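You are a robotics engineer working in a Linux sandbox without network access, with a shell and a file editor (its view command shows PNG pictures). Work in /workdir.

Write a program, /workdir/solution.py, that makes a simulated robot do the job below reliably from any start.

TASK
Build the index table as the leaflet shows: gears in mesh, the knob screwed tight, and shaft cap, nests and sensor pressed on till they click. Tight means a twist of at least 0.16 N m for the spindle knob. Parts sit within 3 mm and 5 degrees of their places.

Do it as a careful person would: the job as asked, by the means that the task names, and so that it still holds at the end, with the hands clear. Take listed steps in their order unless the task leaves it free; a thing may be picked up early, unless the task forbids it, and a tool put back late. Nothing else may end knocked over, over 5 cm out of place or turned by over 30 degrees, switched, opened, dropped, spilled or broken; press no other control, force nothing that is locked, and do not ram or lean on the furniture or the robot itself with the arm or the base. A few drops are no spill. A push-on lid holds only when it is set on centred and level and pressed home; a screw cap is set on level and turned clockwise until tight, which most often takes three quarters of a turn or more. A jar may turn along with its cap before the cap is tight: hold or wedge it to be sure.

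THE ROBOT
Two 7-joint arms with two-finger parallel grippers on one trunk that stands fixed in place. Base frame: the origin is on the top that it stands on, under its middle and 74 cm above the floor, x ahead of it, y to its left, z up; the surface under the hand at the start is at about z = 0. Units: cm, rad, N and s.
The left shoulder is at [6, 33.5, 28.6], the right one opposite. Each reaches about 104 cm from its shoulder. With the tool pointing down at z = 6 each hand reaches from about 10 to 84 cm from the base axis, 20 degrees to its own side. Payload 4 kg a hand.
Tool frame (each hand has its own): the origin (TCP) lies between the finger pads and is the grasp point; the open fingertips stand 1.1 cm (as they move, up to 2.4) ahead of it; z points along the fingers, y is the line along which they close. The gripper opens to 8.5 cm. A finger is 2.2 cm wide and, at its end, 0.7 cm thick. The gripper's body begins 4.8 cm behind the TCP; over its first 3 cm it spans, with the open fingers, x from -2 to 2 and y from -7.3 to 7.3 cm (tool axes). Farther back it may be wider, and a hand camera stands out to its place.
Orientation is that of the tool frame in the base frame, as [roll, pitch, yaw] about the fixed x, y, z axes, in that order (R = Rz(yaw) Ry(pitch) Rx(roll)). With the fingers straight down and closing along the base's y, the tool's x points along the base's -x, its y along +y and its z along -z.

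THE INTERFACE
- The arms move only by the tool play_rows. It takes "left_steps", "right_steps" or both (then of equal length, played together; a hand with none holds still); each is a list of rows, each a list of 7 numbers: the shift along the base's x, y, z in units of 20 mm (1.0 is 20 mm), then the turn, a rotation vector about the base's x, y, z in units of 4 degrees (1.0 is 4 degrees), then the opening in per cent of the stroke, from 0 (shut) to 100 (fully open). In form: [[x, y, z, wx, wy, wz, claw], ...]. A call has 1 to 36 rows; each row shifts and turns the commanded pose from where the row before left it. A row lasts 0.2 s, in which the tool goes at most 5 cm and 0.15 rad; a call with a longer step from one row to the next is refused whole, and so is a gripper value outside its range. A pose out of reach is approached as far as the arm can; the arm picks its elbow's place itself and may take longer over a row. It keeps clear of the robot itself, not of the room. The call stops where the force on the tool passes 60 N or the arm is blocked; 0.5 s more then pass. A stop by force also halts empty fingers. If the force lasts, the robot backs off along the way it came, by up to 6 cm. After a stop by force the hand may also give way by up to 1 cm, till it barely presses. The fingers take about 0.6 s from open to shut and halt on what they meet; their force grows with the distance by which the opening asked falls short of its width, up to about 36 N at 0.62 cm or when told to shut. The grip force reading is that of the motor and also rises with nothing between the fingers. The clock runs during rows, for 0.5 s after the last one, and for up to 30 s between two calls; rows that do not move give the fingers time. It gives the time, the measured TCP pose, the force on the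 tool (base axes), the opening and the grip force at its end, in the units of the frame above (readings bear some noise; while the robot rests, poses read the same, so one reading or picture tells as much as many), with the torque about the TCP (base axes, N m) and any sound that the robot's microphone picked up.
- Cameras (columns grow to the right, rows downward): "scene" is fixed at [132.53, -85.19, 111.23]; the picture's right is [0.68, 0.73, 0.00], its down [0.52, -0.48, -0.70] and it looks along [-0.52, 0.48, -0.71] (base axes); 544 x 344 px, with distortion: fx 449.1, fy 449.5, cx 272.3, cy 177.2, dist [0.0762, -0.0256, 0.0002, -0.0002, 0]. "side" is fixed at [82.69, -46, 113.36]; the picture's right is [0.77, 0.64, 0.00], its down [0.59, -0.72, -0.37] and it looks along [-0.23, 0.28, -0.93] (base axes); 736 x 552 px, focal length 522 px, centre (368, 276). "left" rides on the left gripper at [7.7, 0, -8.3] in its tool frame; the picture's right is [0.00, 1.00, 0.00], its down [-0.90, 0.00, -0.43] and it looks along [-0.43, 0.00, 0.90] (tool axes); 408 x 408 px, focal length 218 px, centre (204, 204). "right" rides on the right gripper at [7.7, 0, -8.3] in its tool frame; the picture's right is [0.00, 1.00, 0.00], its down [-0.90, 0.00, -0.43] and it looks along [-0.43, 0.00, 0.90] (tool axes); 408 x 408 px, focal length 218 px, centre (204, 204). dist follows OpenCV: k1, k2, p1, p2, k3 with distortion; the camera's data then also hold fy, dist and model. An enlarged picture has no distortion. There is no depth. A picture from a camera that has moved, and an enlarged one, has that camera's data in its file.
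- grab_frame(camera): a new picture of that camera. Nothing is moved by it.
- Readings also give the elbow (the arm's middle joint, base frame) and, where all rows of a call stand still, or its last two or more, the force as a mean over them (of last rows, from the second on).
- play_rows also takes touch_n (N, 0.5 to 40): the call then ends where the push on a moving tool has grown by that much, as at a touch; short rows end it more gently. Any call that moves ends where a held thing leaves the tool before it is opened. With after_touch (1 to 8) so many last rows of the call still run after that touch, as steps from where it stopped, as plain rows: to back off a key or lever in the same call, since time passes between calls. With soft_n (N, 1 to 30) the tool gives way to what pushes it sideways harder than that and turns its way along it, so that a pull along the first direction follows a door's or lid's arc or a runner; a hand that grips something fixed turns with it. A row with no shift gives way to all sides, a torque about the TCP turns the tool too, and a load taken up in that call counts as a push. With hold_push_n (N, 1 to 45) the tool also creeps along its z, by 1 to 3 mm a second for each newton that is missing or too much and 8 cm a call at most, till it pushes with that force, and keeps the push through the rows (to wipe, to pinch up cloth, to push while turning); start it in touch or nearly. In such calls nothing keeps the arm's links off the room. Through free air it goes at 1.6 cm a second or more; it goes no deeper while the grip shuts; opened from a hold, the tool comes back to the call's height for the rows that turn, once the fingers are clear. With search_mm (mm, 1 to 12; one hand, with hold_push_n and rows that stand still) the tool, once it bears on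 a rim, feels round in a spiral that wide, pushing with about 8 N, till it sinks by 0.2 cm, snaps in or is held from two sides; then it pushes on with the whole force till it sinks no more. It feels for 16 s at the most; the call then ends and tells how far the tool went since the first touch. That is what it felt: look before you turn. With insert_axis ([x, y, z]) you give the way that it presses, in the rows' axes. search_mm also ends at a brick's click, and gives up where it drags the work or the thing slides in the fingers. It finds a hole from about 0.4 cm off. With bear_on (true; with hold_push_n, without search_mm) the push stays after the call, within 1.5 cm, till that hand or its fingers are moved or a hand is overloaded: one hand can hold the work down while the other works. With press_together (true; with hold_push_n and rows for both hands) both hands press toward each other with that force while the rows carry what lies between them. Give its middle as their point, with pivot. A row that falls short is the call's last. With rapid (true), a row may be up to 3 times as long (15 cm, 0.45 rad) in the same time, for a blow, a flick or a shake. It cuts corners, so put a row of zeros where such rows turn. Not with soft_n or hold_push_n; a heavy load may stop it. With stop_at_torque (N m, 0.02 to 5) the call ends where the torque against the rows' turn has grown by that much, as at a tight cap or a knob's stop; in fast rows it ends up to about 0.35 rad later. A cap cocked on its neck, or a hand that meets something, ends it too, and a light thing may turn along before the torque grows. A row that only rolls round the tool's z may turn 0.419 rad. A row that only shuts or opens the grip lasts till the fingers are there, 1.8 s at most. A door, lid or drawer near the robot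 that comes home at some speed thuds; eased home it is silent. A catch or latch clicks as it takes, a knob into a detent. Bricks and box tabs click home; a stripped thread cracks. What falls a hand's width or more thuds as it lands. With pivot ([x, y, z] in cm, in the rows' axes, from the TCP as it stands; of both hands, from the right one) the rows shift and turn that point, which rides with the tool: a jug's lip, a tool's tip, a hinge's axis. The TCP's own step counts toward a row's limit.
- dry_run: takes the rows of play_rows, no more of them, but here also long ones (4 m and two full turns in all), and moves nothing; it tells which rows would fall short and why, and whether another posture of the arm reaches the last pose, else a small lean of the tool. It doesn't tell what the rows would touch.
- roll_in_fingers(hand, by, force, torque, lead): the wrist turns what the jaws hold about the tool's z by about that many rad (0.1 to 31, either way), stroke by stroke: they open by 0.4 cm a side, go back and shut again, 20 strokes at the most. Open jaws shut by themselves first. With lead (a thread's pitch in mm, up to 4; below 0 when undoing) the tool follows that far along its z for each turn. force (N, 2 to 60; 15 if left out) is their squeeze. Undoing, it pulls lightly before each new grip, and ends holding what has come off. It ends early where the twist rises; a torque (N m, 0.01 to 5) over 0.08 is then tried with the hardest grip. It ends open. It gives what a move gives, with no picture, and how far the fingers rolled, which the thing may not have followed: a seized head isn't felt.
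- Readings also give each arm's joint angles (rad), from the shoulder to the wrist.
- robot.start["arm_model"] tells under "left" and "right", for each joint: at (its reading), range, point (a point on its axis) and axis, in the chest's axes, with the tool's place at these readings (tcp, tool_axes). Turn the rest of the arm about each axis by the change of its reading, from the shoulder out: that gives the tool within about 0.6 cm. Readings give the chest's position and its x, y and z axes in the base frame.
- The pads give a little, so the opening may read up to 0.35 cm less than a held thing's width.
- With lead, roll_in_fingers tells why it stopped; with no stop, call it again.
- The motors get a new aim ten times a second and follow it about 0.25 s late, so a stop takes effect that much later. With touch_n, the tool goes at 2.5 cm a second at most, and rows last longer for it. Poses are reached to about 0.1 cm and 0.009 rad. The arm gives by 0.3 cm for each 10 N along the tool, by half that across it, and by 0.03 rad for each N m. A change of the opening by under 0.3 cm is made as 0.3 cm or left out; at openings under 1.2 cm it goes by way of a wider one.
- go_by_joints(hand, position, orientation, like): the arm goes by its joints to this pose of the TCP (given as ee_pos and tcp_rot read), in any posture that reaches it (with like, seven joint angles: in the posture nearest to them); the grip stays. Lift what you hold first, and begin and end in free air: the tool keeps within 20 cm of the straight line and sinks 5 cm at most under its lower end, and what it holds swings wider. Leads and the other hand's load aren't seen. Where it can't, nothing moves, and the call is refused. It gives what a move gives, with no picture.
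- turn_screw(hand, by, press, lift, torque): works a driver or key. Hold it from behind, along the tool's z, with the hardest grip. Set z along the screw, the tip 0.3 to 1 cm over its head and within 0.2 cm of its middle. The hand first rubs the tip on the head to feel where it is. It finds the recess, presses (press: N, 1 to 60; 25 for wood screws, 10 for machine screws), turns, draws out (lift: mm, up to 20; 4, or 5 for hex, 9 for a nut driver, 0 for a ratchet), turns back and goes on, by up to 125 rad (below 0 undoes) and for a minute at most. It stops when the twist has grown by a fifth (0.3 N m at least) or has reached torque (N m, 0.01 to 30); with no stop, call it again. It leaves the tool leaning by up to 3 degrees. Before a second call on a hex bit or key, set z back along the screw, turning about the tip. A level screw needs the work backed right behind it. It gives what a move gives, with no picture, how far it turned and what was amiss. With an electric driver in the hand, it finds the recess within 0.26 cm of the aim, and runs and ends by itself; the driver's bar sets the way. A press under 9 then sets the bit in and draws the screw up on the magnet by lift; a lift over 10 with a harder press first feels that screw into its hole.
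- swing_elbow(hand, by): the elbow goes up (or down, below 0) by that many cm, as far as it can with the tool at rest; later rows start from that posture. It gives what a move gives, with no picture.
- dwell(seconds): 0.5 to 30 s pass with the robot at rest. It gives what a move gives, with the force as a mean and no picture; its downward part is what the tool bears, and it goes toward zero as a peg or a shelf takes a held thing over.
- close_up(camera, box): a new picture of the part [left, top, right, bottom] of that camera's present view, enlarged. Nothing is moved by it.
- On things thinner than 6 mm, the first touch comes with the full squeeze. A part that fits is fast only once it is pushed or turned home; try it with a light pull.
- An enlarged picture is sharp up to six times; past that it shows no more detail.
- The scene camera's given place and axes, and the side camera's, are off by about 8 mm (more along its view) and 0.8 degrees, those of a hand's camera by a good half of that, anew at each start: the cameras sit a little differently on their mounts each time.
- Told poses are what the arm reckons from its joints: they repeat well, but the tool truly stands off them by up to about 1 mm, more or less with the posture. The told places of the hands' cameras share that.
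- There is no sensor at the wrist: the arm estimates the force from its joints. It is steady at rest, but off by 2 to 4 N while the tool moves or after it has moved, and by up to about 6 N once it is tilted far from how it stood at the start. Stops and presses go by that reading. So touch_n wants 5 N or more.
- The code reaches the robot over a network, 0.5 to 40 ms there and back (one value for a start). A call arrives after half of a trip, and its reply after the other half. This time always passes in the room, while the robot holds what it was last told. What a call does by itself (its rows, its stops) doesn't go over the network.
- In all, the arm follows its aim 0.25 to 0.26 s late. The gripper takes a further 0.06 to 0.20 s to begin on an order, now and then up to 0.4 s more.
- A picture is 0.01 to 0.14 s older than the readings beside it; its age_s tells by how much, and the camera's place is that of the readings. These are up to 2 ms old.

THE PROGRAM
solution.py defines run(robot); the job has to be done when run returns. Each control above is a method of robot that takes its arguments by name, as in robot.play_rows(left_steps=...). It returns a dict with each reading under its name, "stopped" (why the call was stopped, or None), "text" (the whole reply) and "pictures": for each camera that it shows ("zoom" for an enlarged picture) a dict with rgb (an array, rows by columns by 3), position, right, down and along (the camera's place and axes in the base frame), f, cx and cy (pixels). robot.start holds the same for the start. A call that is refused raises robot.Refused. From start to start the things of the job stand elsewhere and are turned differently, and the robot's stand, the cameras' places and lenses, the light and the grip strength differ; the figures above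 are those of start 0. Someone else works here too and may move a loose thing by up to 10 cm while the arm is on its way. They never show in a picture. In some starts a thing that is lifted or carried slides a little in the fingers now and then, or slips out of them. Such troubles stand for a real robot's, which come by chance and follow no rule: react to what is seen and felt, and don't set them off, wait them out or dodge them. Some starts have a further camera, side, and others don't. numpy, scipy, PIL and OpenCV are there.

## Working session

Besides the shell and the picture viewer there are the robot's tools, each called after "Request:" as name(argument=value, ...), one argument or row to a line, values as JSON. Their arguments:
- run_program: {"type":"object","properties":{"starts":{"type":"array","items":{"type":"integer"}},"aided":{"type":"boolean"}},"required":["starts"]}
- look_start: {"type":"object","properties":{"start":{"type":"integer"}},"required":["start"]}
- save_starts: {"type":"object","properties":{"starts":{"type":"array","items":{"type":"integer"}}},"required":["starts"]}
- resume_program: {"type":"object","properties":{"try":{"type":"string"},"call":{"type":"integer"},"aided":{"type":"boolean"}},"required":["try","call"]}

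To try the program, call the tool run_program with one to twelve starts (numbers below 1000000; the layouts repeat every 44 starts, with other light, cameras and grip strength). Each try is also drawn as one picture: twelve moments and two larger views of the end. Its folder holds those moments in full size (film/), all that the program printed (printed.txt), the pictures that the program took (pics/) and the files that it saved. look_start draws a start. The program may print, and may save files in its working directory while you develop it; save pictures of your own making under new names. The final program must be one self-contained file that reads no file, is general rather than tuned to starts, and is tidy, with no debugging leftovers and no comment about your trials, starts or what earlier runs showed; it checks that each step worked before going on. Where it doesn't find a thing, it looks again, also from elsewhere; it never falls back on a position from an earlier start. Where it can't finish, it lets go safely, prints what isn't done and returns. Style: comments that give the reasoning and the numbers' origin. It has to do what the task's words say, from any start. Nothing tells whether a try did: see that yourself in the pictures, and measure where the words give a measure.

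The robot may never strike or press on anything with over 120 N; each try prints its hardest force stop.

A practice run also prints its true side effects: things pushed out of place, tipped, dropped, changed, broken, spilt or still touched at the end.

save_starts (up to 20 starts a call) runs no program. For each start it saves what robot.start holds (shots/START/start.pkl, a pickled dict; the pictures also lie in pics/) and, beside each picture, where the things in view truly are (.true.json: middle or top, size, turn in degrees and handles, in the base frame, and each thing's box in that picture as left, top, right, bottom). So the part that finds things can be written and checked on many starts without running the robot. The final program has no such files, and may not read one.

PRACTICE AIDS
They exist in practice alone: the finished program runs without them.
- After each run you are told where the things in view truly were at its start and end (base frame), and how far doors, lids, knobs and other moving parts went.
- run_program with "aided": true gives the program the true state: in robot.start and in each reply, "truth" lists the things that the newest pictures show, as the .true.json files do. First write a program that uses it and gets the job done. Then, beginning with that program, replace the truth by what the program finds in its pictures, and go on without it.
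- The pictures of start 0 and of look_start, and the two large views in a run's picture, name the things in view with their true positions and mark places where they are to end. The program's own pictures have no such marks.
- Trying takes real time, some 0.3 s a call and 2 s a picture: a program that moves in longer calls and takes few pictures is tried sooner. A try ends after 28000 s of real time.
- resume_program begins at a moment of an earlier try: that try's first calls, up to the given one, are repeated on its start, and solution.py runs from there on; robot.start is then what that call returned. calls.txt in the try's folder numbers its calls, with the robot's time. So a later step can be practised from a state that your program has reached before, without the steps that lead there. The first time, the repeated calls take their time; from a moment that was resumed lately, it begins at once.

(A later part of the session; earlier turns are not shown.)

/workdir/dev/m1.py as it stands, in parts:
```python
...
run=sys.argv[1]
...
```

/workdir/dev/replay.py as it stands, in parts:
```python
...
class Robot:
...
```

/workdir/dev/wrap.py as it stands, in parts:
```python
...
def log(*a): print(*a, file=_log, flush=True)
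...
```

```bash
cd /workdir; sed -n 261,514p src/60_job.py; cat dev/wrap.py dev/x8.py
```

```text
        # The hand follows only such a turn about the part's own axis as makes a difference to its seat.
        spun = (part.pose.inverse() * seen.pose).yaw
        pose = seen.pose * Pose.flat(0, 0, 0, (wrap(spun, kind.period) if kind.period and not seen.tilt else 0) - spun)
        changed = Rotation.from_matrix(part.pose.axes.T @ pose.axes).magnitude() > 0.12
        part.pose, grasp.pose = pose, pose * held.inverse()
        if changed or arm.rate(grasp.pose.at, grasp.pose.axes, grasp.rise, gaps(kind), part)[0] == -np.inf:
            raise Trouble(f"the {kind.name} has to be taken another way")
        if arm.line(grasp.pose, 0.5, touch_n=10):
            arm.fail(f"the hand was stopped at the {kind.name}")
        self.bench.forget(part)
        arm.set_gap(0)
        arm.held = Part(kind, arm.pose.inverse() * part.pose)
        arm.held.pose.at[1] = 0         # the fingers centre it
        if not arm.holds():
            arm.fail(f"the fingers didn't get the {kind.name}")
        arm.back_out()

    def let_go(self, arm):
        kind, arm.held = arm.held.kind, None
        arm.set_gap(kind.width + OPEN_BY)
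        arm.back_out()

    def put_down(self, arm, spot):
        """It may have slid by 1 in the fingers, so the bench is felt for."""
        arm.approach(spot)
        if not arm.line(spot.backed(0.25), 0.5, touch_n=10):
            arm.line(spot.backed(-0.03), 0.25, touch_n=6)
        part = Part(arm.held.kind, arm.pose * arm.held.pose)
        if not arm.holds() or part.spot[2] > 1.5:
            arm.fail(f"the {part.kind.name} didn't get down to the bench")
        self.bench.loose.append(part.settled())
        self.let_go(arm)

    def check_hold(self, arm):
        """Measures how the part sits in the fingers: it may have slid or tipped on the way."""
        kind = arm.held.kind
        view = arm.zoom(arm.pose(arm.held.middle), kind.radius + kind.height / 2 + 0.7)
        pose, fit = match_held(view, arm.pose, arm.held)
        if fit < SURE - 0.1:        # the hand's shadow lies on it
            arm.fail(f"the {kind.name} can't be made out in the fingers")
        tipped, arm.held.pose = np.arccos(min(pose.axes[:, 2] @ arm.held.pose.axes[:, 2], 1)), pose
        # The knob is rolled about the tool's own axis, so it has to be on that.
        if tipped > 0.12 or kind is KNOB and norm(pose(np.outer((0, kind.height), UP))[:, :2]).max() > 0.2:
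            raise Trouble(f"the {kind.name} sits askew in the fingers")

    def find_peg(self, arm, place):
        """A nest's place as its peg stands now: the table turns under a light push."""
        guesses = [arm.plate * Pose.flat(0, 0, 0, turn) * arm.plate.inverse() * place for turn in span(0.2, 0.01)]
        view = arm.zoom(place.at, 2.5)
        pose = view.refine(peg_wire, view.search(peg_wire, guesses, 0.16, 0.04), (0.1, 0.1, *[FIXED] * 4))
        if view.support(peg_wire, pose) < SURE - 0.1:
            arm.fail("the nest's peg can't be made out")
        return pose.at

    def press_home(self, arm):
        """Push fits take up to 24 N, and their click tells that they are home. Then the push is eased off."""
        for force in (16, 26, 36, 2):
            if force == 2 or not self.link.snaps:
                arm.play([arm.aim] * 8, hold_push_n=force, insert_axis=[0, 0, -1])
        return self.link.snaps > 0

    def screw_tight(self, arm):
        """0.25 N m leaves a margin over the 0.16 asked for, as the robot only estimates the twist.
        The thread has a lead of 1.25 mm and takes six turns; a call lasts for two of them. A knob
        that binds within three turns, or never does, sits askew and is screwed off again."""
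        def roll(by, **options):
            lead = 1.25 * np.sign(by)
            reply = self.link.call("roll_in_fingers", hand=arm.side, by=by, force=30, lead=lead, **options)
            arm.aim = arm.pose
            return abs(reply["fingers rolled"]), reply["stopped"] or ""

        rolled, stopped = 0.0, ""
        while rolled < 70 and not stopped:
            more, stopped = roll(20, torque=0.25)
            rolled += max(more, 1)
        if rolled > 19 and "torque asked for" in stopped:
            return True
        for _ in range(6):
            roll(-20)
            if arm.holds():
                return False
        raise Trouble("the knob doesn't come off again")

    def set_on(self, arm, seat, turn):
        """Lowers the held part on to its post, turned so much from its seat, and brings it home."""
        kind, lowest = seat.kind, BEARING_DROP * (seat.kind is BEARING)
        place = arm.plate * seat.pose(self.bench.turn) * Pose.flat(0, 0, 0, turn)
        post = seat.post_top - seat.home.at[2]

        def tool(height):
            return goal.moved(height * UP) * arm.held.pose.inverse()

        def height():
            return (place.inverse() * arm.pose * arm.held.pose).at[2]

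        # If teeth meet teeth, or the square its socket's rim, it is tried a little to either side.
        for twist in np.array([0, 1, -1]) * {SMALL_GEAR: SMALL_GEAR.period / 4, DISC: 0.04}.get(kind, 0):
            goal = place * Pose.flat(0, 0, 0, twist)
            arm.back_out()
            arm.approach(Stand(tool(lowest), (CARRY - seat.home.at[2] - lowest) * UP))
            self.link.snaps = 0
            if kind is NEST:
                goal.at = self.find_peg(arm, place)
            if arm.line(tool(post + 2), 0.5, touch_n=12):
                arm.fail(f"the {kind.name} was stopped above its place")
            self.check_hold(arm)
            if arm.rate(tool(lowest + 0.1).at, tool(0).axes, 0 * UP, gaps(kind), Part(kind, goal))[0] == -np.inf:
                raise Trouble(f"the {kind.name} can't be set on as it is held")
            arm.line(tool(post + 0.5), 0.7)
            arm.line(tool(lowest or -0.3), 0.25, touch_n=7)
            # The knob's thread takes 0.8 above its seat; higher up it stands on the spindle's tip.
            if arm.holds() and not self.link.snaps and height() > lowest + (1.0 if kind is KNOB else SEATED):
                arm.play([arm.aim] * 3, hold_push_n=10, search_mm=3, insert_axis=[0, 0, -1])
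            if not arm.holds():
                raise Trouble(f"the {kind.name} slipped out")
            if kind in PUSH_FITS:
                home = self.press_home(arm)
            elif kind is KNOB:
                home = height() < 1.1 and self.screw_tight(arm)
            else:
                home = height() < lowest + SEATED
            if home:
                self.bench.filled.append(seat)
                return self.let_go(arm)
        arm.fail(f"the {kind.name} doesn't go home")

    # -------- the steps

    def confirm(self, seat):
        """Whether the part is seen to be in its place. One that slipped on to its post may be; but
        a click or a tight thread has to have been felt, or else the part is taken up again."""
        bench, kind = self.bench, seat.kind
        felt = seat in bench.filled
        part = self.survey(seat if felt or bench.missing([kind]) else None)
        home = part and part.pose.at[2] < seat.home.at[2] + 1.5 * SEATED and (felt or kind not in (*PUSH_FITS, KNOB))
        bench.filled = [other for other in bench.filled if other is not seat] + [seat] * bool(home)
        if part and not home:
            bench.loose.append(part)
        self.touched = False
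        return bool(home)

    def fit(self, seat):
        """One attempt at a step, which may only get its part nearer. Gives whether the step is done."""
        kind = self.bench.wanted = seat.kind
        if self.touched and self.confirm(seat):
            return True
        self.search([kind])
        if not self.bench.loose_of(kind):
            self.touched = True
            raise Missing(f"the {kind.name} can't be found")
        lean, ratings = self.seat_ratings(seat)
        plan = self.direct_plan(kind, lean, ratings)
        if not plan:
            arm, part, grasp, spot = self.moving_plan(kind, list(ratings))
            self.take(arm, part, grasp)
            self.put_down(arm, spot)
            return False
        arm, part, grasp, turn = plan
        self.take(arm, part, grasp)
        self.touched, self.lost_at = True, self.bench.plate.at
        self.set_on(arm, seat, turn)
        return self.confirm(seat)

    def straighten(self):
        """The table turns freely, and pressing the nests on turns it a little. With a nest as its
        handle it is set square to the plate as in the leaflet, by 0.3 at a time. Gives whether it was."""
        bench, best = self.bench, (-np.inf,)
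        self.survey()
        off = np.clip(wrap(bench.turn, np.pi / 2), -0.3, 0.3)
        if abs(off) < SQUARE:
            return True
        for arm, seat in product((arm for arm in self.arms if arm.plate), NEST_SEATS):
            nest = Part(NEST, arm.plate * seat.pose(bench.turn))
            back = arm.plate * Pose.flat(0, 0, 0, -off) * arm.plate.inverse()
            places, axes = grasps(nest, count=24)
            worth = (arm.rate(places, axes, HOVER * UP, gaps(NEST), nest) + (arm is self.active)
                     + arm.rate(back(places), back.axes @ axes, HOVER * UP, gaps(NEST), nest))
            if worth.max() > best[0]:
                best = (worth.max(), arm, Pose(places[worth.argmax()], axes[worth.argmax()]), back)
        if len(best) == 1:
            raise Cramped("no hand gets at a nest to turn the table")
        _, arm, grasp, back = best
        self.use(arm).set_gap(NEST.width + OPEN_BY)
        arm.approach(Stand(grasp, HOVER * UP))
        if arm.line(grasp, 0.5, touch_n=10):
            arm.fail("the hand was stopped at the nest")
        goal = back * arm.pose
        arm.set_gap(0)
        # The arm lags by up to 0.2 in so short a move; a second one makes that up.
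        if not arm.line(back * grasp, 0.2, touch_n=20):
            arm.line(arm.aim.moved((goal.at - arm.pose.at) * (1, 1, 0)))
        arm.set_gap(NEST.width + OPEN_BY)
        arm.back_out()
        return False

    def recover(self):
        """Backs the hand out of what it was doing, and leaves what it holds on the bench."""
        arm = self.active
        if arm.held:
            self.link.call("dwell", seconds=0.5)        # fingers that have lost their part need time to shut
        if arm.held and not arm.holds():
            kind, arm.held, self.lost_at = arm.held.kind, None, arm.pose.at
            arm.set_gap(kind.width + OPEN_BY)
        arm.back_out()
        if arm.held:
            # The lean with which it stands upright, or else lies level.
            x, _, z = arm.held.pose.axes[:, 2]
            leans = [lean for lean in wrap(np.arctan2(-x, -z) + ON_SIDE * np.array([0, 1, -1, 2])) if -1.2 < lean < 0.9]
            spot = self.free_spot(arm, arm.held, leans[0], [arm]) or self.free_spot(arm, arm.held, leans[0], self.arms)
            if not spot:
                raise Cramped(f"there is no free spot for the {arm.held.kind.name}")
            self.put_down(arm, spot)

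    def leave(self):
        self.active.park()
        return True

    def persist(self, attempt):
        """Makes attempts till one says that it is done; gives whether one did."""
        searches = self.bench.squeeze = 0
        for _ in range(TRIES):
            try:
                self.recover()
                if attempt():
                    return True
            except Trouble as trouble:
                report(trouble)
                searches += isinstance(trouble, Missing)
                self.bench.squeeze = min(self.bench.squeeze + 0.3 * isinstance(trouble, Cramped), 0.9)
            if searches == 2:
                break
        return False

    def build(self):
        """Gives what isn't done. Each step rests on those before it, so none is skipped."""
        seats, undone = list(SEATS), []
        try:
            self.find_bench()
            self.calibrate()
            self.search(KINDS)
            while seats and self.persist(partial(self.fit, seats[0])):
                seats.pop(0)
        except Trouble as trouble:
            report(trouble)
        if not seats and not self.persist(self.straighten):
            undone.append("setting the table square")
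        if self.active and not self.persist(self.leave):
            undone.append("getting the hands clear")
        return [f"fitting the {seat.kind.name}" for seat in seats] + undone


def run(robot):
    undone = Job(robot).build()
    print("Not done: " + ", ".join(undone) + "." if undone else "The index table is built.")


# ======== dev wrapper
import time, pickle, os, resource, sys
np.set_printoptions(precision=2, suppress=True, linewidth=200)
_n = [0]
_REPLAY = os.environ.get('REPLAY')
_log = sys.stdout if _REPLAY else open('dev.txt', 'w')
def log(*a): print(*a, file=_log, flush=True)
class Rec:
    def __init__(s, robot):
        s.r = robot; s.start = robot.start; s.Refused = robot.Refused
        s.f = None if _REPLAY else open('log.pkl', 'wb'); s.dump('start', {}, robot.start)
    def dump(s, name, k, r):
        if not s.f: return
        if isinstance(r, dict):
            r = dict(r); r['pictures'] = {c: {**p, 'rgb': cv2.imencode('.png', np.asarray(p['rgb']))[1]} for c, p in (r.get('pictures') or {}).items()}
        pickle.dump((name, k, r), s.f); s.f.flush()
    def __getattr__(s, name):
        def f(**k):
            try: r = getattr(s.r, name)(**k)
            except s.Refused as e:
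                s.dump(name, k, str(e)); log('   REFUSED', name, e); raise
            _n[0] += 1; s.dump(name, k, r)
            extra = [l for l in r['text'].split('\n') if not l.startswith(('time', 'left_', 'right_', 'chest', 'left joints', 'right joints', 'truth'))] if name not in ('close_up', 'grab_frame') else []
            if extra: log('   #%d t=%.1f %s' % (_n[0], r['time'], name), {a: b for a, b in k.items() if 'steps' not in a and a not in ('like', 'position', 'orientation')}, ' | '.join(extra)[:400])
            return r
        return f
_support = View.support
_k = [0]
def _draw(self, wire, pose):
    out = _support(self, wire, pose)
    if os.environ.get('DRAW'):
        wire = self.place(wire, pose)
        im = cv2.resize((255 * (self.rgb[:, :, ::-1] / 255.) ** .7).astype(np.uint8), None, fx=1.0, fy=1.0)
        for u in self.pixel(wire[self.shown(wire), 0]):
            cv2.circle(im, (int(u[0] * 16), int(u[1] * 16)), 12, (255, 0, 255), -1, cv2.LINE_AA, 4)
        cv2.putText(im, '%.2f' % out, (3, 400), 0, 0.5, (0, 255, 255), 1)
        _k[0] += 1; cv2.imwrite('%s/f%03d_%03d.png' % (os.environ['DRAW'], _n[0], _k[0]), im)
    return out
View.support = _draw
_identify = identify
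def identify(arm, view, colour, pixel, width):
    p = _identify(arm, view, colour, pixel, width)
    log('  blob #%d' % _n[0], colour, view.ground(pixel, 1.0)[:2], 'w %.1f' % width, '->', p and (p.kind.name, p.pose.at[:2], round(np.degrees(p.yaw)), round(np.degrees(p.tilt))))
    return p
_check = Job.check_hold
def _check_hold(self, arm):
    h = arm.held.pose
    try: _check(self, arm)
    finally: f = arm.held.pose; log('   hold #%d' % _n[0], arm.side, f.at - h.at, Rotation.from_matrix(f.axes @ h.axes.T).as_rotvec() * 57.3, 'gap', arm.gap)
Job.check_hold = _check_hold
def report(t): log('  TROUBLE', t)
_run = run
def run(robot):
    t = time.time()
    try: _run(Rec(robot))
    except Exception:
        import traceback; log(traceback.format_exc()); raise
    finally: print('real %.0f cpu %.0f rss %d' % (time.time() - t, time.process_time(), resource.getrusage(0).ru_maxrss / 1024))
def _logged(name, show):
    inner = globals()[name]
    def f(*a, **k):
        r = inner(*a, **k); log('   %s #%d' % (name, _n[0]), *show(r, *a)); return r
    globals()[name] = f
_logged('match_table', lambda r, *a: ('%.1f' % np.degrees(wrap(r[0], np.pi / 2)), 'fit %.2f' % r[1]))
_logged('match_seated', lambda r, v, g: (r[0].pose.at - g.pose.at, 'fit %.2f' % r[1]))
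_logged('search_top', lambda r, arm, m, rad: (m, [(p.spot, round(p.tilt, 1)) for p in arm.bench.loose_of(arm.bench.wanted)]))
_logged('find_plate', lambda r, *a: ('%.2f' % r[1],))
_logged('find_leaflet', lambda r, *a: ('%.2f' % r[1], r[0].at, round(np.degrees(r[0].yaw))))
_fit, _straighten, _peg = Job.fit, Job.straighten, Job.find_peg
def _f(self, seat): log('STEP', seat.kind.name, 't', self.link.now['time']); return _fit(self, seat)
def _s(self): log('STEP straighten t', self.link.now['time']); return _straighten(self)
def _p(self, arm, place): r = _peg(self, arm, place); log('   peg', r - place.at); return r
Job.fit, Job.straighten, Job.find_peg = _f, _s, _p


# ======== dev: lets some parts fall over the machine, then goes on
_set_on = Job.set_on
_state = {}
def _truth(self, name):
    out = {}
    for cam in ('scene', self.active.side):
        t = self.link.call('grab_frame', camera=cam).get('truth') or []
        for t in (t.get('things', []) if isinstance(t, dict) else t):
            if isinstance(t, dict) and name in str(t.get('name')) and 'centre' in t: out[tuple(t['centre'])] = t
    for c, t in out.items(): log('   TRUTH', self.bench.plate.inverse()(c), 'tilt', t.get('tilt'))
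def set_on(self, arm, seat, turn):
    if not _state:
        rng = _state['rng'] = np.random.default_rng(int(abs(self.link.robot.start['left_ee_pos'][0]) * 100))
        _state['todo'] = set(rng.choice([0, 2, 3, 5, 6, 7, 9, 11, 1, 4], 3, replace=False, p=np.array([1]*8 + [.4, .4]) / 8.8))
        _state['old'] = int(abs(self.link.robot.start['left_ee_pos'][0]) * 100) in [4044, 4526, 4069, 4590, 3854, 4262]
        if not _state['old']: _state['todo'] = set(rng.choice([0, 2, 3, 5, 6, 7, 9, 11, 1, 4], 3, replace=False))
        log('DROPS', sorted(_state['todo']))
    k, rng = SEATS.index(seat), _state['rng']
    if k not in _state['todo']: return _set_on(self, arm, seat, turn)
    _state['todo'].remove(k)
    place = arm.plate * seat.pose(self.bench.turn) * Pose.flat(0, 0, 0, turn)
    way = (arm.pose.at - place.at) * (1, 1, 0); off = rng.choice([0, 2.5, 5, 8, 11]); way *= off / norm(way)
    goals = [place.moved((CARRY - seat.home.at[2]) * UP + way) * arm.held.pose.inverse()]
    if not _state['old']:
        for p in sorted(self.bench.loose, key=lambda p: -norm(p.spot - arm.pose.at)):
            a = rng.uniform(0, 7); d = rng.uniform(0.3, 0.9) * (p.kind.radius + seat.kind.radius) * np.array([np.cos(a), np.sin(a), 0])
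            goals.insert(0, Pose(p.spot + d + (0, 0, arm.pose.at[2] + rng.uniform(0, 6)), arm.pose.axes))
    for goal in goals:
        try: arm.travel(goal); way = goal.at - place.at; break
        except Trouble: pass
    else: return _set_on(self, arm, seat, turn)
    arm.set_gap(seat.kind.width + 2); self.link.call('dwell', seconds=1.5); arm.set_gap(0)
    log('DROP #%d' % _n[0], seat.kind.name, 'off', off, 'at', self.bench.plate.inverse()(place.at + way)[:2]); _truth(self, seat.kind.name)
    raise Trouble('dropped')
Job.set_on = set_on
```

```bash
cd /workdir/dev; cat mont.py; cat m9.py; cat n1.py; cat m1.py; grep -n "blob\|TROUBLE\|DROP\|TRUTH\|STEP" ../runs/024_start169/dev.txt | tail -70
```

```text
"""mont.py cols size RUN:call ... -> a.png"""
import sys,cv2,numpy as np
from replay import records,decode
cols,S=int(sys.argv[1]),int(sys.argv[2]); cache={}; ims=[]
for a in sys.argv[3:]:
    run,i=a.split(':')
    if run not in cache: cache[run]=[x for x in records('../runs/'+run) if not isinstance(x[2],str)]
    i=int(i)
    while not cache[run][i][2]["pictures"]: i+=1
    p=list(decode(cache[run][int(i)][2])['pictures'].values())[0]
    im=cv2.resize((255*(p['rgb'][...,::-1]/255)**.6).astype(np.uint8),(S,S),interpolation=cv2.INTER_AREA); cv2.putText(im,a[4:].replace('start',''),(3,14),0,.5,(0,255,255),1); ims.append(im)
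while len(ims)%cols: ims.append(0*ims[0])
cv2.imwrite('a.png',np.vstack([np.hstack(ims[i:i+cols]) for i in range(0,len(ims),cols)]))
from m5 import *
import time
class Done(Exception): pass
class A:
    def zoom(s,*a):
        if s.views: s.v=mk(s.views.pop(0)); return s.v
        raise Done
k,n=int(sys.argv[1]),int(sys.argv[2]); out=[]; i=0
_mb=C.match_best; last=[]
def mb(*a): r=_mb(*a); last.append((a[0],*r)); return r
C.match_best=mb
for run in sys.argv[3:]:
  rs=[r for r in pickle.load(open('ids/%s.pkl'%run,'rb')) if r['what']=='top']
  for r in rs[:15]:
    i+=1
    if i%n!=k: continue
    b=C.Bench(C.Pose(*r['plate']),C.Pose(*r['leaflet'])); b.loose=[C.Part(K[x[0]],C.Pose(*x[1:])) for x in r['loose']]; b.filled=[C.SEATS[j] for j in r['filled']]; b.turn=r['turn']; b.wanted=K[r['wanted']]
    a=A(); a.bench=b; a.views=list(r['zooms']); del last[:]; t=time.time(); m=len(b.loose)
    try: C.search_top(a,r['middle'],r['radius'])
    except Done: pass
    txt=' | '.join('%.2f c%.0f t%.0f %s conv %d'%(fit,C.edge_count(v,p),np.degrees(p.tilt),b.plate.inverse()(p.middle),C.convincing(v,p)) for v,p,fit in last)
    print(run[9:],r['n'],r['wanted'],'z%.1f'%r['middle'][2],'old',len(r['res']),'new',len(b.loose)-m,txt,'%.0fs'%(time.time()-t),flush=True)
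    if last: v,p,fit=last[0]; out.append((fit,draw(v,p,'%s:%d %.2f t%.0f'%(run[9:],r['n'],fit,np.degrees(p.tilt)),320)))
pickle.dump(out,open('/tmp/m9_%d.pkl'%k,'wb'))
"""n1.py k n runs.. : identify offline (the wanted kind, all ways)"""
from m5 import *
import time
k,n=int(sys.argv[1]),int(sys.argv[2]); out=[]; i=0
for run in sys.argv[3:]:
  for r in pickle.load(open('ids/%s.pkl'%run,'rb')):
    if r['what']!='id' or not r['wanted']: continue
    kind=K[r['wanted']]
    if kind.colour!=r['colour'] or not 0.9*kind.radius<r['width']<4*kind.radius+3: continue
    i+=1
    if i%n!=k: continue
    v=mk(r['close']); t=time.time()
    gs=[kind.resting(ground(r,kind.lift(t_) if t_ else 0.8*kind.body[0][1])*(1,1,0),y,t_) for y,t_ in ([(0,0),(0,.2)] if kind.wide else C.WAYS)]
    p,fit=C.match_best(v,gs,1+.3*(kind.radius+kind.height))
    name='%s:%d'%(r['run'][9:],r['n'])
    print(name,kind.name,'fit %.2f ev %.0f tilt %.0f yaw %.0f conv %d'%(fit,ev(v,p),np.degrees(p.tilt),np.degrees(p.yaw),C.convincing(v,p)),p.middle,'z %.2f'%p.spot[2],'%.1fs'%(time.time()-t),flush=True)
    out.append(draw(v,p,'%s %.2f t%.0f'%(name,fit,np.degrees(p.tilt)),260))
sheet(out[:30],6,'a%d.png'%k)
"""m1.py RUN : replays a run with its own build and dumps what identify and take looked at."""
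import sys,os,numpy as np,pickle,importlib.util
os.environ['REPLAY']='1'
from replay import *
run=sys.argv[1]
spec=importlib.util.spec_from_file_location('sol','../runs/%s/solution.py'%run); S=importlib.util.module_from_spec(spec); sys.modules['sol']=S; spec.loader.exec_module(S)
S.log=lambda *a:None
out=[]; last={}
_view=S.Arm.view
def view(self,picture):
    v=_view(self,picture); v.args=(picture,self.mount.copy(),v.balls.copy(),[s.copy() for s in v.solids],None if self.bench_tint is None else self.bench_tint.copy()); last['v']=v; return v
S.Arm.view=view
def pack(a): p=dict(a[0]); p['rgb']=cv2.imencode('.png',p['rgb'])[1]; return (p,)+a[1:]
_id=S.identify
def identify(arm,v,colour,pixel,width):
    n=S._n[0]; p=_id(arm,v,colour,pixel,width)
    if S._n[0]>n:
        out.append(dict(what='id',run=run,n=S._n[0],close=pack(last['v'].args),eye=v.pose.at.copy(),ray=v.ray(pixel),colour=colour,width=width,
            wanted=arm.bench.wanted and arm.bench.wanted.name,res=p and (p.kind.name,p.pose.at.copy(),p.pose.axes.copy())))
    return p
S.identify=identify
_ma=S.match_again
def ma(v,guess):
    r=_ma(v,guess)
    out.append(dict(what='look',run=run,n=S._n[0],close=pack(v.args),guess=(guess.kind.name,guess.pose.at.copy(),guess.pose.axes.copy()),fit=S.likeness(v,r) if r else 0,res=r and (guess.kind.name,r.pose.at.copy(),r.pose.axes.copy())))
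    return r
S.match_again=ma
_st=S.search_top
def st(arm,middle,radius):
    b=arm.bench; pl=lambda p:(p.at.copy(),p.axes.copy())
    d=dict(what='top',run=run,n=S._n[0]+1,middle=middle.copy(),radius=radius,plate=pl(b.plate),leaflet=pl(b.leaflet),loose=[(p.kind.name,*pl(p.pose)) for p in b.loose],filled=[S.SEATS.index(s) for s in b.filled],turn=b.turn,wanted=b.wanted.name,zooms=[])
    z=arm.zoom
    def zoom(*a): v=z(*a); d['zooms'].append(pack(v.args)); return v
    arm.zoom=zoom; n=len(b.loose)
    try: _st(arm,middle,radius)
    finally: del arm.zoom
    d['res']=[(p.kind.name,*pl(p.pose)) for p in b.loose[n:]]; out.append(d)
S.search_top=st
try: S.run(Robot('../runs/'+run))
except End as e: print(e)
os.makedirs('ids',exist_ok=True); pickle.dump(out,open('ids/%s.pkl'%run,'wb')); print(run,len(out))
181:  blob #507 grey [26.71 -5.  ] w 2.8 -> None
185:  blob #516 grey [26.75 -4.75] w 3.3 -> None
188:  blob #526 grey [26.62 -4.76] w 3.7 -> None
190:  blob #530 grey [26.75 -5.14] w 2.5 -> None
191:  blob #530 grey [  2.37 -30.07] w 1.1 -> None
194:  blob #536 grey [26.76 -5.07] w 3.0 -> None
195:  blob #536 grey [ 2.1  29.72] w 1.3 -> None
197:  blob #540 grey [26.7  -5.06] w 3.0 -> None
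198:  blob #541 grey [  4.6  -28.97] w 1.9 -> None
199:  blob #542 grey [  1.9  -30.57] w 1.7 -> None
202:  blob #548 grey [26.72 -5.05] w 3.0 -> None
204:  blob #552 grey [26.72 -5.17] w 3.4 -> None
205:  blob #552 grey [  2.22 -29.99] w 1.0 -> None
207:  blob #556 grey [26.86 -5.26] w 2.7 -> None
208:  blob #556 grey [  2.35 -30.02] w 1.1 -> None
210:  blob #560 grey [26.81 -4.97] w 3.8 -> None
211:  blob #561 grey [  1.72 -30.48] w 2.0 -> None
213:  TROUBLE the spindle knob can't be found
214:STEP spindle knob t 2023.3
221:  blob #578 grey [26.76 -4.96] w 3.4 -> ('spindle knob', array([26.71, -5.06]), 68, 171)
222:  TROUBLE the spindle knob isn't where it was
223:STEP spindle knob t 2083.7
224:  blob #585 grey [26.64 -5.32] w 3.2 -> None
226:  blob #589 grey [26.7  -5.19] w 3.0 -> None
227:  blob #590 grey [  2.29 -30.31] w 1.7 -> None
230:  blob #598 grey [26.71 -5.15] w 2.9 -> ('spindle knob', array([26.69, -5.02]), 91, 180)
231:  blob #598 grey [  2.68 -29.82] w 1.3 -> None
232:  blob #602 grey [  2.57 -29.72] w 1.9 -> None
233:  TROUBLE the spindle knob isn't where it was
234:STEP spindle knob t 2165.6
235:  blob #606 grey [26.39 -5.4 ] w 3.2 -> None
236:  blob #607 grey [  2.37 -29.91] w 1.7 -> None
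237:  blob #610 grey [26.67 -5.09] w 3.3 -> None
241:  blob #621 grey [26.68 -5.04] w 3.4 -> None
243:  blob #625 grey [26.81 -5.05] w 3.2 -> None
245:  blob #629 grey [26.71 -5.03] w 3.3 -> None
246:  blob #630 grey [ 1.76 30.09] w 1.5 -> None
248:  blob #634 grey [67.43 27.32] w 3.2 -> None
249:  blob #635 grey [26.56 -4.73] w 2.9 -> ('spindle knob', array([26.74, -4.94]), -146, 180)
250:  blob #636 grey [  8.66 -29.24] w 2.4 -> None
251:  blob #637 grey [ 48.   -28.68] w 1.9 -> None
252:  blob #638 grey [ 53.63 -23.04] w 1.5 -> None
253:  TROUBLE the spindle knob isn't where it was
254:STEP spindle knob t 2330.6
255:  blob #645 grey [26.97 -5.45] w 3.0 -> None
256:  blob #648 grey [26.85 -5.12] w 2.4 -> None
262:  blob #663 grey [26.77 -5.05] w 3.1 -> None
265:  blob #669 grey [26.8  -5.05] w 3.4 -> None
268:  blob #677 grey [26.61 -5.02] w 3.0 -> None
270:  blob #681 grey [26.79 -5.06] w 3.1 -> ('spindle knob', array([26.75, -4.98]), -159, 173)
271:  TROUBLE the spindle knob isn't where it was
272:STEP spindle knob t 2514.3
273:  blob #688 grey [26.29 -5.26] w 3.2 -> None
274:  blob #691 grey [26.74 -5.21] w 3.1 -> None
277:  blob #697 grey [26.62 -4.81] w 3.1 -> ('spindle knob', array([26.73, -4.98]), 95, 180)
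278:  blob #698 grey [ 45.84 -30.75] w 1.8 -> None
279:  TROUBLE the spindle knob isn't where it was
280:STEP spindle knob t 2599.4
281:  blob #710 grey [26.91 -5.11] w 3.4 -> None
283:  blob #715 grey [26.87 -5.04] w 3.1 -> None
284:  blob #716 grey [  2.06 -30.03] w 1.8 -> None
288:  blob #725 grey [26.8  -4.95] w 3.3 -> None
291:  blob #733 grey [26.74 -4.98] w 3.4 -> None
293:  blob #737 grey [26.63 -4.71] w 3.2 -> None
295:  blob #741 grey [26.96 -5.04] w 2.7 -> None
296:  blob #742 grey [ 1.69 30.66] w 1.9 -> None
300:  blob #751 grey [26.89 -5.06] w 3.2 -> None
305:  blob #763 grey [27.28 -4.82] w 2.5 -> None
307:  blob #767 grey [26.82 -5.13] w 2.9 -> None
310:  TROUBLE the spindle knob can't be found
```

```bash
cd /workdir/dev; python mont.py 4 408 024_start169:278 024_start169:283 024_start169:293 024_start169:309 024_start169:321 024_start169:346 024_start169:403 024_start153:222; ls ids | wc -l
```

```text
36
```

View /workdir/dev/a.png

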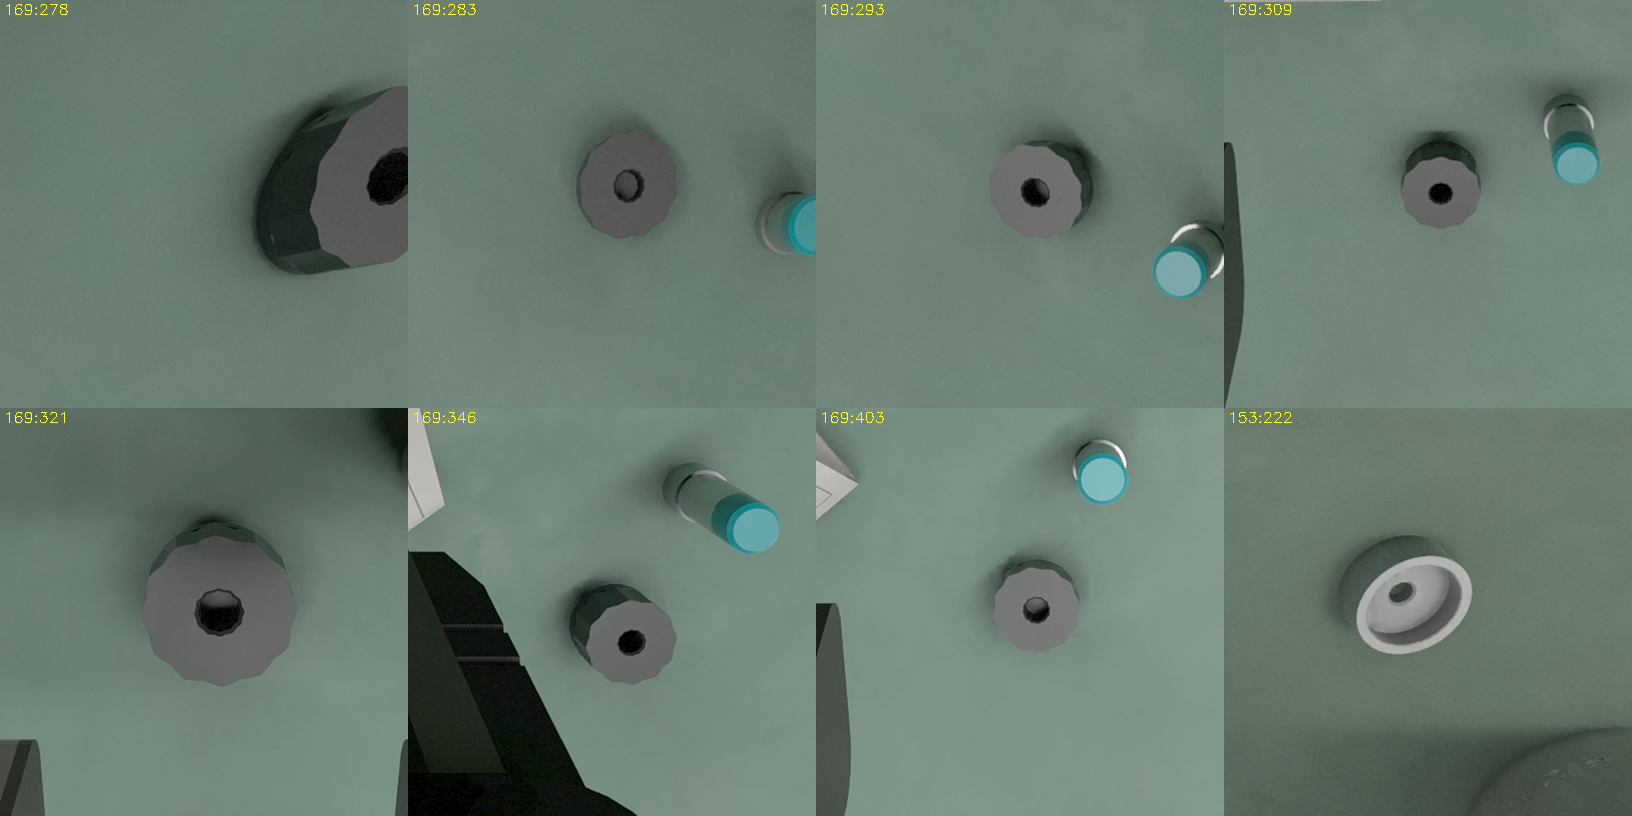

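```bash
cd /workdir/dev; cat replay.py; cat m5.py; cat m2.py; ls ids; for r in 153 159 163 167 169; do tail -2 ../runs/024_start$r/printed.txt; done
```

```text
"""replay.py RUNDIR : runs the current solution.py against a recorded try (pictures drawn to dev/draw)."""
import sys,os,pickle,cv2,runpy,shutil,numpy as np
def records(d):
    out=[]
    with open(d+'/log.pkl','rb') as f:
        while True:
            try: out.append(pickle.load(f))
            except EOFError: return out
def decode(r):
    r=dict(r); r['pictures']={c:{**p,'rgb':cv2.imdecode(p['rgb'],1)} for c,p in r['pictures'].items()}; return r
class End(BaseException): pass
class Robot:
    class Refused(Exception): pass
    def __init__(s,d): s.log=records(d); s.start=decode(s.log[0][2]); s.i=0
    def __getattr__(s,name):
        def f(**k):
            s.i+=1
            if s.i>=len(s.log): raise End('end of log')
            n,a,r=s.log[s.i]
            if n!=name: raise End(f'diverged at {s.i}: {name} instead of {n}')
            if isinstance(r,str): raise s.Refused(r)
            return decode(r)
        return f
if __name__=='__main__':
    os.environ['REPLAY']='1'
    if 'NODRAW' not in os.environ:
        D=os.environ['DRAW']=os.environ.get('DRAWDIR','/workdir/dev/draw'); shutil.rmtree(D,True); os.makedirs(D)
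    try: runpy.run_path(sys.argv[2] if len(sys.argv)>2 else '/workdir/solution.py')['run'](Robot(sys.argv[1]))
    except End as e: print(e)
from m2 import *
import glob,collections
def looks():
    for f in sorted(glob.glob('ids/*.pkl')):
        for r in pickle.load(open(f,'rb')):
            if r['what']=='look':
                yield r['run'][4:].replace('start',''),r['n'],lambda r=r:mk(r['close']),C.Part(K[r['guess'][0]],C.Pose(*r['guess'][1:])),r['fit']
    for f in sorted(glob.glob('id_014*.pkl')):
        for r in pickle.load(open(f,'rb')):
            if r['what']=='look': yield 'u'+r['run'][9:],r['n'],lambda r=r:C.View(*r['args']),C.Part(K[r['res'][0]],C.Pose(*r['res'][1:])),r['fit']
def ev(v,p):
    w=p.kind.all_round; return (2*v.support(w,p.pose)-1)*v.shown(v.place(w,p.pose)).sum()
if __name__=='__main__':
  st=collections.defaultdict(list); ims=[]
  for run,n,view,g,old in looks():
    if not g.kind.hidden: continue
    v=view(); a,fa=C.match_part(v,g,0.8); b,fb=C.match_part(v,g.flipped(),0.8); d=ev(v,a)-ev(v,b)
    if g.tilt:
        print(run,n,g.kind.name,'t%d'%np.degrees(g.tilt),'old %.2f new %.2f flip %.2f'%(old,fa,fb),'ev %.0f %.0f'%(ev(v,a),ev(v,b)),'tilt %.0f'%np.degrees(a.tilt),a.spot-g.spot)
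        p=a if d>0 else b; ims.append(draw(v,p,'%s:%d %.2f d%.0f t%.0f'%(run,n,max(fa,fb),d,np.degrees(p.tilt)),230))
    else: st[g.kind.name].append((d,fa,fb))
  for k,x in st.items(): x=np.array(x); print(k,len(x),'d',np.percentile(x[:,0],[0,5,50,100]),'fit',np.percentile(x[:,1],[0,5,50]),'flip',np.percentile(x[:,2],[50,95,100]))
  sheet(ims[:49],7)
import pickle,sys,cv2,numpy as np
import core as C
np.set_printoptions(precision=2,suppress=True,linewidth=200)
K={k.name:k for k in C.KINDS}
def mk(a):
    p=dict(a[0]); p['rgb']=cv2.imdecode(p['rgb'],1); return C.View(p,*a[1:])
def ground(r,z): return r['eye']+r['ray']*(z-r['eye'][2])/r['ray'][2]
def draw(v,part,txt,S=300):
    im=(255*(v.rgb[...,::-1]/255)**.6).astype(np.uint8).copy()
    if part:
        w=v.place(part.wire,part.pose)
        for u in v.pixel(w[v.shown(w),0]): cv2.circle(im,(int(u[0]*16),int(u[1]*16)),14,(255,0,255),-1,cv2.LINE_AA,4)
    im=cv2.resize(im,(S,S),interpolation=cv2.INTER_AREA); cv2.putText(im,txt,(3,14),0,.42,(0,255,255),1); return im
def sheet(ims,cols=5,name='a.png'):
    ims=list(ims)
    while len(ims)%cols: ims.append(0*ims[0])
    cv2.imwrite(name,np.vstack([np.hstack(ims[i:i+cols]) for i in range(0,len(ims),cols)]))
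if __name__=='__main__':
  ims=[]
  for r in pickle.load(open('ids/%s.pkl'%sys.argv[1],'rb')):
    if r['what']!='id' or r['n']<int(sys.argv[2]) or r['width']<float(sys.argv[3]): continue
    v=mk(r['close']); kind=K[r['wanted']]; rows=[]
    for level,yaw,tilt in [(0.8*kind.body[0][1],0,0),(0.8*kind.height,0,np.pi)]+[(kind.radius,k*np.pi/3,np.pi/2) for k in range(6)]:
        g=C.Part(kind,kind.resting(ground(r,level)*(1,1,0),yaw,tilt))
        p,fit=C.match_part(v,g,1+0.3*kind.radius+0.3*kind.height*bool(tilt))
        rows.append((v.support(p.wire,p.pose),v.sample(v.coloured(kind.colour),p.face()).mean(),C.stands_free(v,p),p))
    print(r['n'],' | '.join('%.2f c%.1f f%d'%x[:3] for x in rows))
    b=max(rows,key=lambda x:x[0]); ims.append(draw(v,b[3],'%d %.2f c%.1f f%d t%d'%(r['n'],*b[:3],np.degrees(b[3].tilt))))
  sheet(ims)
019_start116.pkl
019_start118.pkl
019_start119.pkl
019_start120.pkl
020_start122.pkl
020_start123.pkl
020_start124.pkl
020_start125.pkl
020_start126.pkl
020_start129.pkl
020_start130.pkl
020_start131.pkl
020_start132.pkl
020_start133.pkl
020_start134.pkl
020_start135.pkl
022_start141.pkl
022_start142.pkl
022_start143.pkl
022_start144.pkl
022_start145.pkl
022_start146.pkl
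022_start147.pkl
022_start148.pkl
022_start149.pkl
022_start150.pkl
022_start151.pkl
022_start152.pkl
023_start153.pkl
023_start155.pkl
023_start158.pkl
023_start159.pkl
023_start161.pkl
023_start162.pkl
023_start163.pkl
023_start164.pkl
Not done: fitting the spindle knob, fitting the nest, fitting the nest, fitting the nest, fitting the nest, fitting the position sensor.
real 3296 cpu 1269 rss 218
Not done: fitting the bearing, fitting the large gear, fitting the small gear, fitting the shaft cap, fitting the index disc, fitting the collar, fitting the spindle knob, fitting the nest, fitting the nest, fitting the nest, fitting the nest, fitting the position sensor.
real 624 cpu 183 rss 284
Not done: fitting the spindle knob, fitting the nest, fitting the nest, fitting the nest, fitting the nest, fitting the position sensor.
real 2947 cpu 1097 rss 218
Not done: fitting the shaft cap, fitting the index disc, fitting the collar, fitting the spindle knob, fitting the nest, fitting the nest, fitting the nest, fitting the nest, fitting the position sensor.
real 723 cpu 92 rss 218
Not done: fitting the spindle knob, fitting the nest, fitting the nest, fitting the nest, fitting the nest, fitting the position sensor.
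real 4644 cpu 1967 rss 218
```

```bash
cd /workdir/dev; python - <<'E'
import re
s=open('m1.py').read()
s=s.replace("try: S.run(Robot('../runs/'+run))","rb=Robot('../runs/'+run)\nif len(sys.argv)>2: rb.log=rb.log[:int(sys.argv[2])]\ntry: S.run(rb)")
open('m1.py','w').write(s)
E
export OMP_NUM_THREADS=1
(python m1.py 024_start169 420 > /tmp/o169.txt 2>&1; python m1.py 024_start167 > /tmp/o167.txt 2>&1 ) &
(python m1.py 024_start153 330 > /tmp/o153.txt 2>&1; python m1.py 024_start163 340 > /tmp/o163.txt 2>&1 ) &
sleep 1; grep -n "DROP\|TRUTH" ../runs/024_start15[39]/dev.txt ../runs/024_start16[37]/dev.txt; awk '/DROP #.*knob/{f=1} f' ../runs/024_start153/dev.txt | head -60
```

```text
../runs/024_start153/dev.txt:17:DROPS [np.int64(1), np.int64(2), np.int64(6)]
../runs/024_start153/dev.txt:21:DROP #73 large gear off 0.0 at [-0.01 -0.05]
../runs/024_start153/dev.txt:22:   TRUTH [-0.03  0.14  6.6 ] tilt 0
../runs/024_start153/dev.txt:28:DROP #92 small gear off 8.0 at [ 8.38 -7.85]
../runs/024_start153/dev.txt:29:   TRUTH [  5.91 -14.14   0.7 ] tilt 180
../runs/024_start153/dev.txt:56:DROP #190 spindle knob off 8.0 at [6.7  4.32]
../runs/024_start153/dev.txt:57:   TRUTH [10.09  6.29  4.  ] tilt 180
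../runs/024_start159/dev.txt:20:DROPS [np.int64(0), np.int64(4), np.int64(9)]
../runs/024_start159/dev.txt:22:DROP #75 bearing off 8.0 at [ 1.41 -7.9 ]
../runs/024_start159/dev.txt:23:   TRUTH [ 1.32 -7.87  3.5 ] tilt 0
../runs/024_start163/dev.txt:20:DROPS [np.int64(4), np.int64(5), np.int64(6)]
../runs/024_start163/dev.txt:37:DROP #141 index disc off 2.5 at [-2.37  0.9 ]
../runs/024_start163/dev.txt:38:   TRUTH [-13.41   3.58   3.1 ] tilt 16
../runs/024_start163/dev.txt:60:DROP #207 collar off 0.0 at [-0.06 -0.13]
../runs/024_start163/dev.txt:61:   TRUTH [-0.01 -0.12  9.8 ] tilt 0
../runs/024_start163/dev.txt:68:DROP #226 spindle knob off 8.0 at [ 6.02 -5.24]
../runs/024_start163/dev.txt:69:   TRUTH [ 5.79 -4.32  4.8 ] tilt 43
../runs/024_start167/dev.txt:22:DROPS [np.int64(3), np.int64(4), np.int64(6)]
../runs/024_start167/dev.txt:48:DROP #155 shaft cap off 5.0 at [46.54 12.65]
../runs/024_start167/dev.txt:49:   TRUTH [46.52 13.06  0.7 ] tilt 180
DROP #190 spindle knob off 8.0 at [6.7  4.32]
   TRUTH [10.09  6.29  4.  ] tilt 180
  TROUBLE dropped
STEP spindle knob t 346.6
   match_table #195 4.4 fit 0.89
   match_seated #196 [-0.15 -0.08  1.97] fit 0.00
   match_seated #198 [-0.07  0.08 -0.14] fit 0.00
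   match_seated #200 [-0.01 -0.1  -0.24] fit 0.00
   match_seated #202 [-0.06 -0.11 -0.08] fit 0.00
   match_seated #204 [0.03 0.08 1.43] fit 0.00
  blob #206 grey [ 5.92 28.57] w 2.2 -> None
   search_top #207 [21.3  33.21  1.8 ] []
   search_top #207 [35.98 23.38  4.  ] []
   search_top #207 [35.98 23.38  4.9 ] []
   search_top #208 [30.82 18.22  5.2 ] []
   search_top #208 [30.82 18.22  6.7 ] []
   search_top #209 [35.98 23.38  7.9 ] []
   search_top #209 [35.98 23.38 10.45] []
   search_top #211 [34.93 22.33  3.  ] []
   search_top #214 [21.3  33.21  1.8 ] []
   search_top #214 [35.98 23.38  4.  ] []
   search_top #214 [35.98 23.38  4.9 ] []
   search_top #215 [30.82 18.22  5.2 ] []
   search_top #215 [30.82 18.22  6.7 ] []
   search_top #216 [35.98 23.38  7.9 ] []
   search_top #216 [35.98 23.38 10.45] []
   search_top #218 [34.93 22.33  3.  ] []
   search_top #222 [21.3  33.21  1.8 ] [(array([22.62, 33.32,  1.8 ]), 0.0)]
  TROUBLE the spindle knob isn't where it was
STEP spindle knob t 475.4
   search_top #233 [21.3  33.21  1.8 ] []
   search_top #233 [35.98 23.38  4.  ] []
   search_top #235 [34.93 22.33  3.  ] []
  blob #238 grey [ 41.13 -15.55] w 2.2 -> None
  blob #239 grey [ 40.01 -12.83] w 2.2 -> None
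  blob #239 grey [ 39.11 -10.76] w 1.1 -> None
  blob #239 grey [38.04 -8.14] w 1.1 -> None
   search_top #241 [21.3  33.21  1.8 ] [(array([21.95, 32.91,  1.8 ]), 3.1)]
  TROUBLE the spindle knob isn't where it was
STEP spindle knob t 546.1
   search_top #253 [21.3  33.21  1.8 ] []
   search_top #257 [21.3  33.21  1.8 ] []
   search_top #257 [35.98 23.38  4.  ] []
   search_top #257 [35.98 23.38  4.9 ] []
   search_top #258 [30.82 18.22  5.2 ] []
   search_top #258 [30.82 18.22  6.7 ] []
   search_top #259 [35.98 23.38  7.9 ] []
   search_top #259 [35.98 23.38 10.45] []
   search_top #261 [34.93 22.33  3.  ] []
   search_top #264 [21.3  33.21  1.8 ] []
   search_top #264 [35.98 23.38  4.  ] []
   search_top #264 [35.98 23.38  4.9 ] []
   search_top #265 [30.82 18.22  5.2 ] []
   search_top #265 [30.82 18.22  6.7 ] []
   search_top #267 [35.98 23.38  7.9 ] []
   search_top #267 [35.98 23.38 10.45] []
   search_top #269 [34.93 22.33  3.  ] []
   search_top #273 [21.3  33.21  1.8 ] []
   search_top #274 [30.82 18.22  5.2 ] []
   search_top #274 [30.82 18.22  6.7 ] []
```

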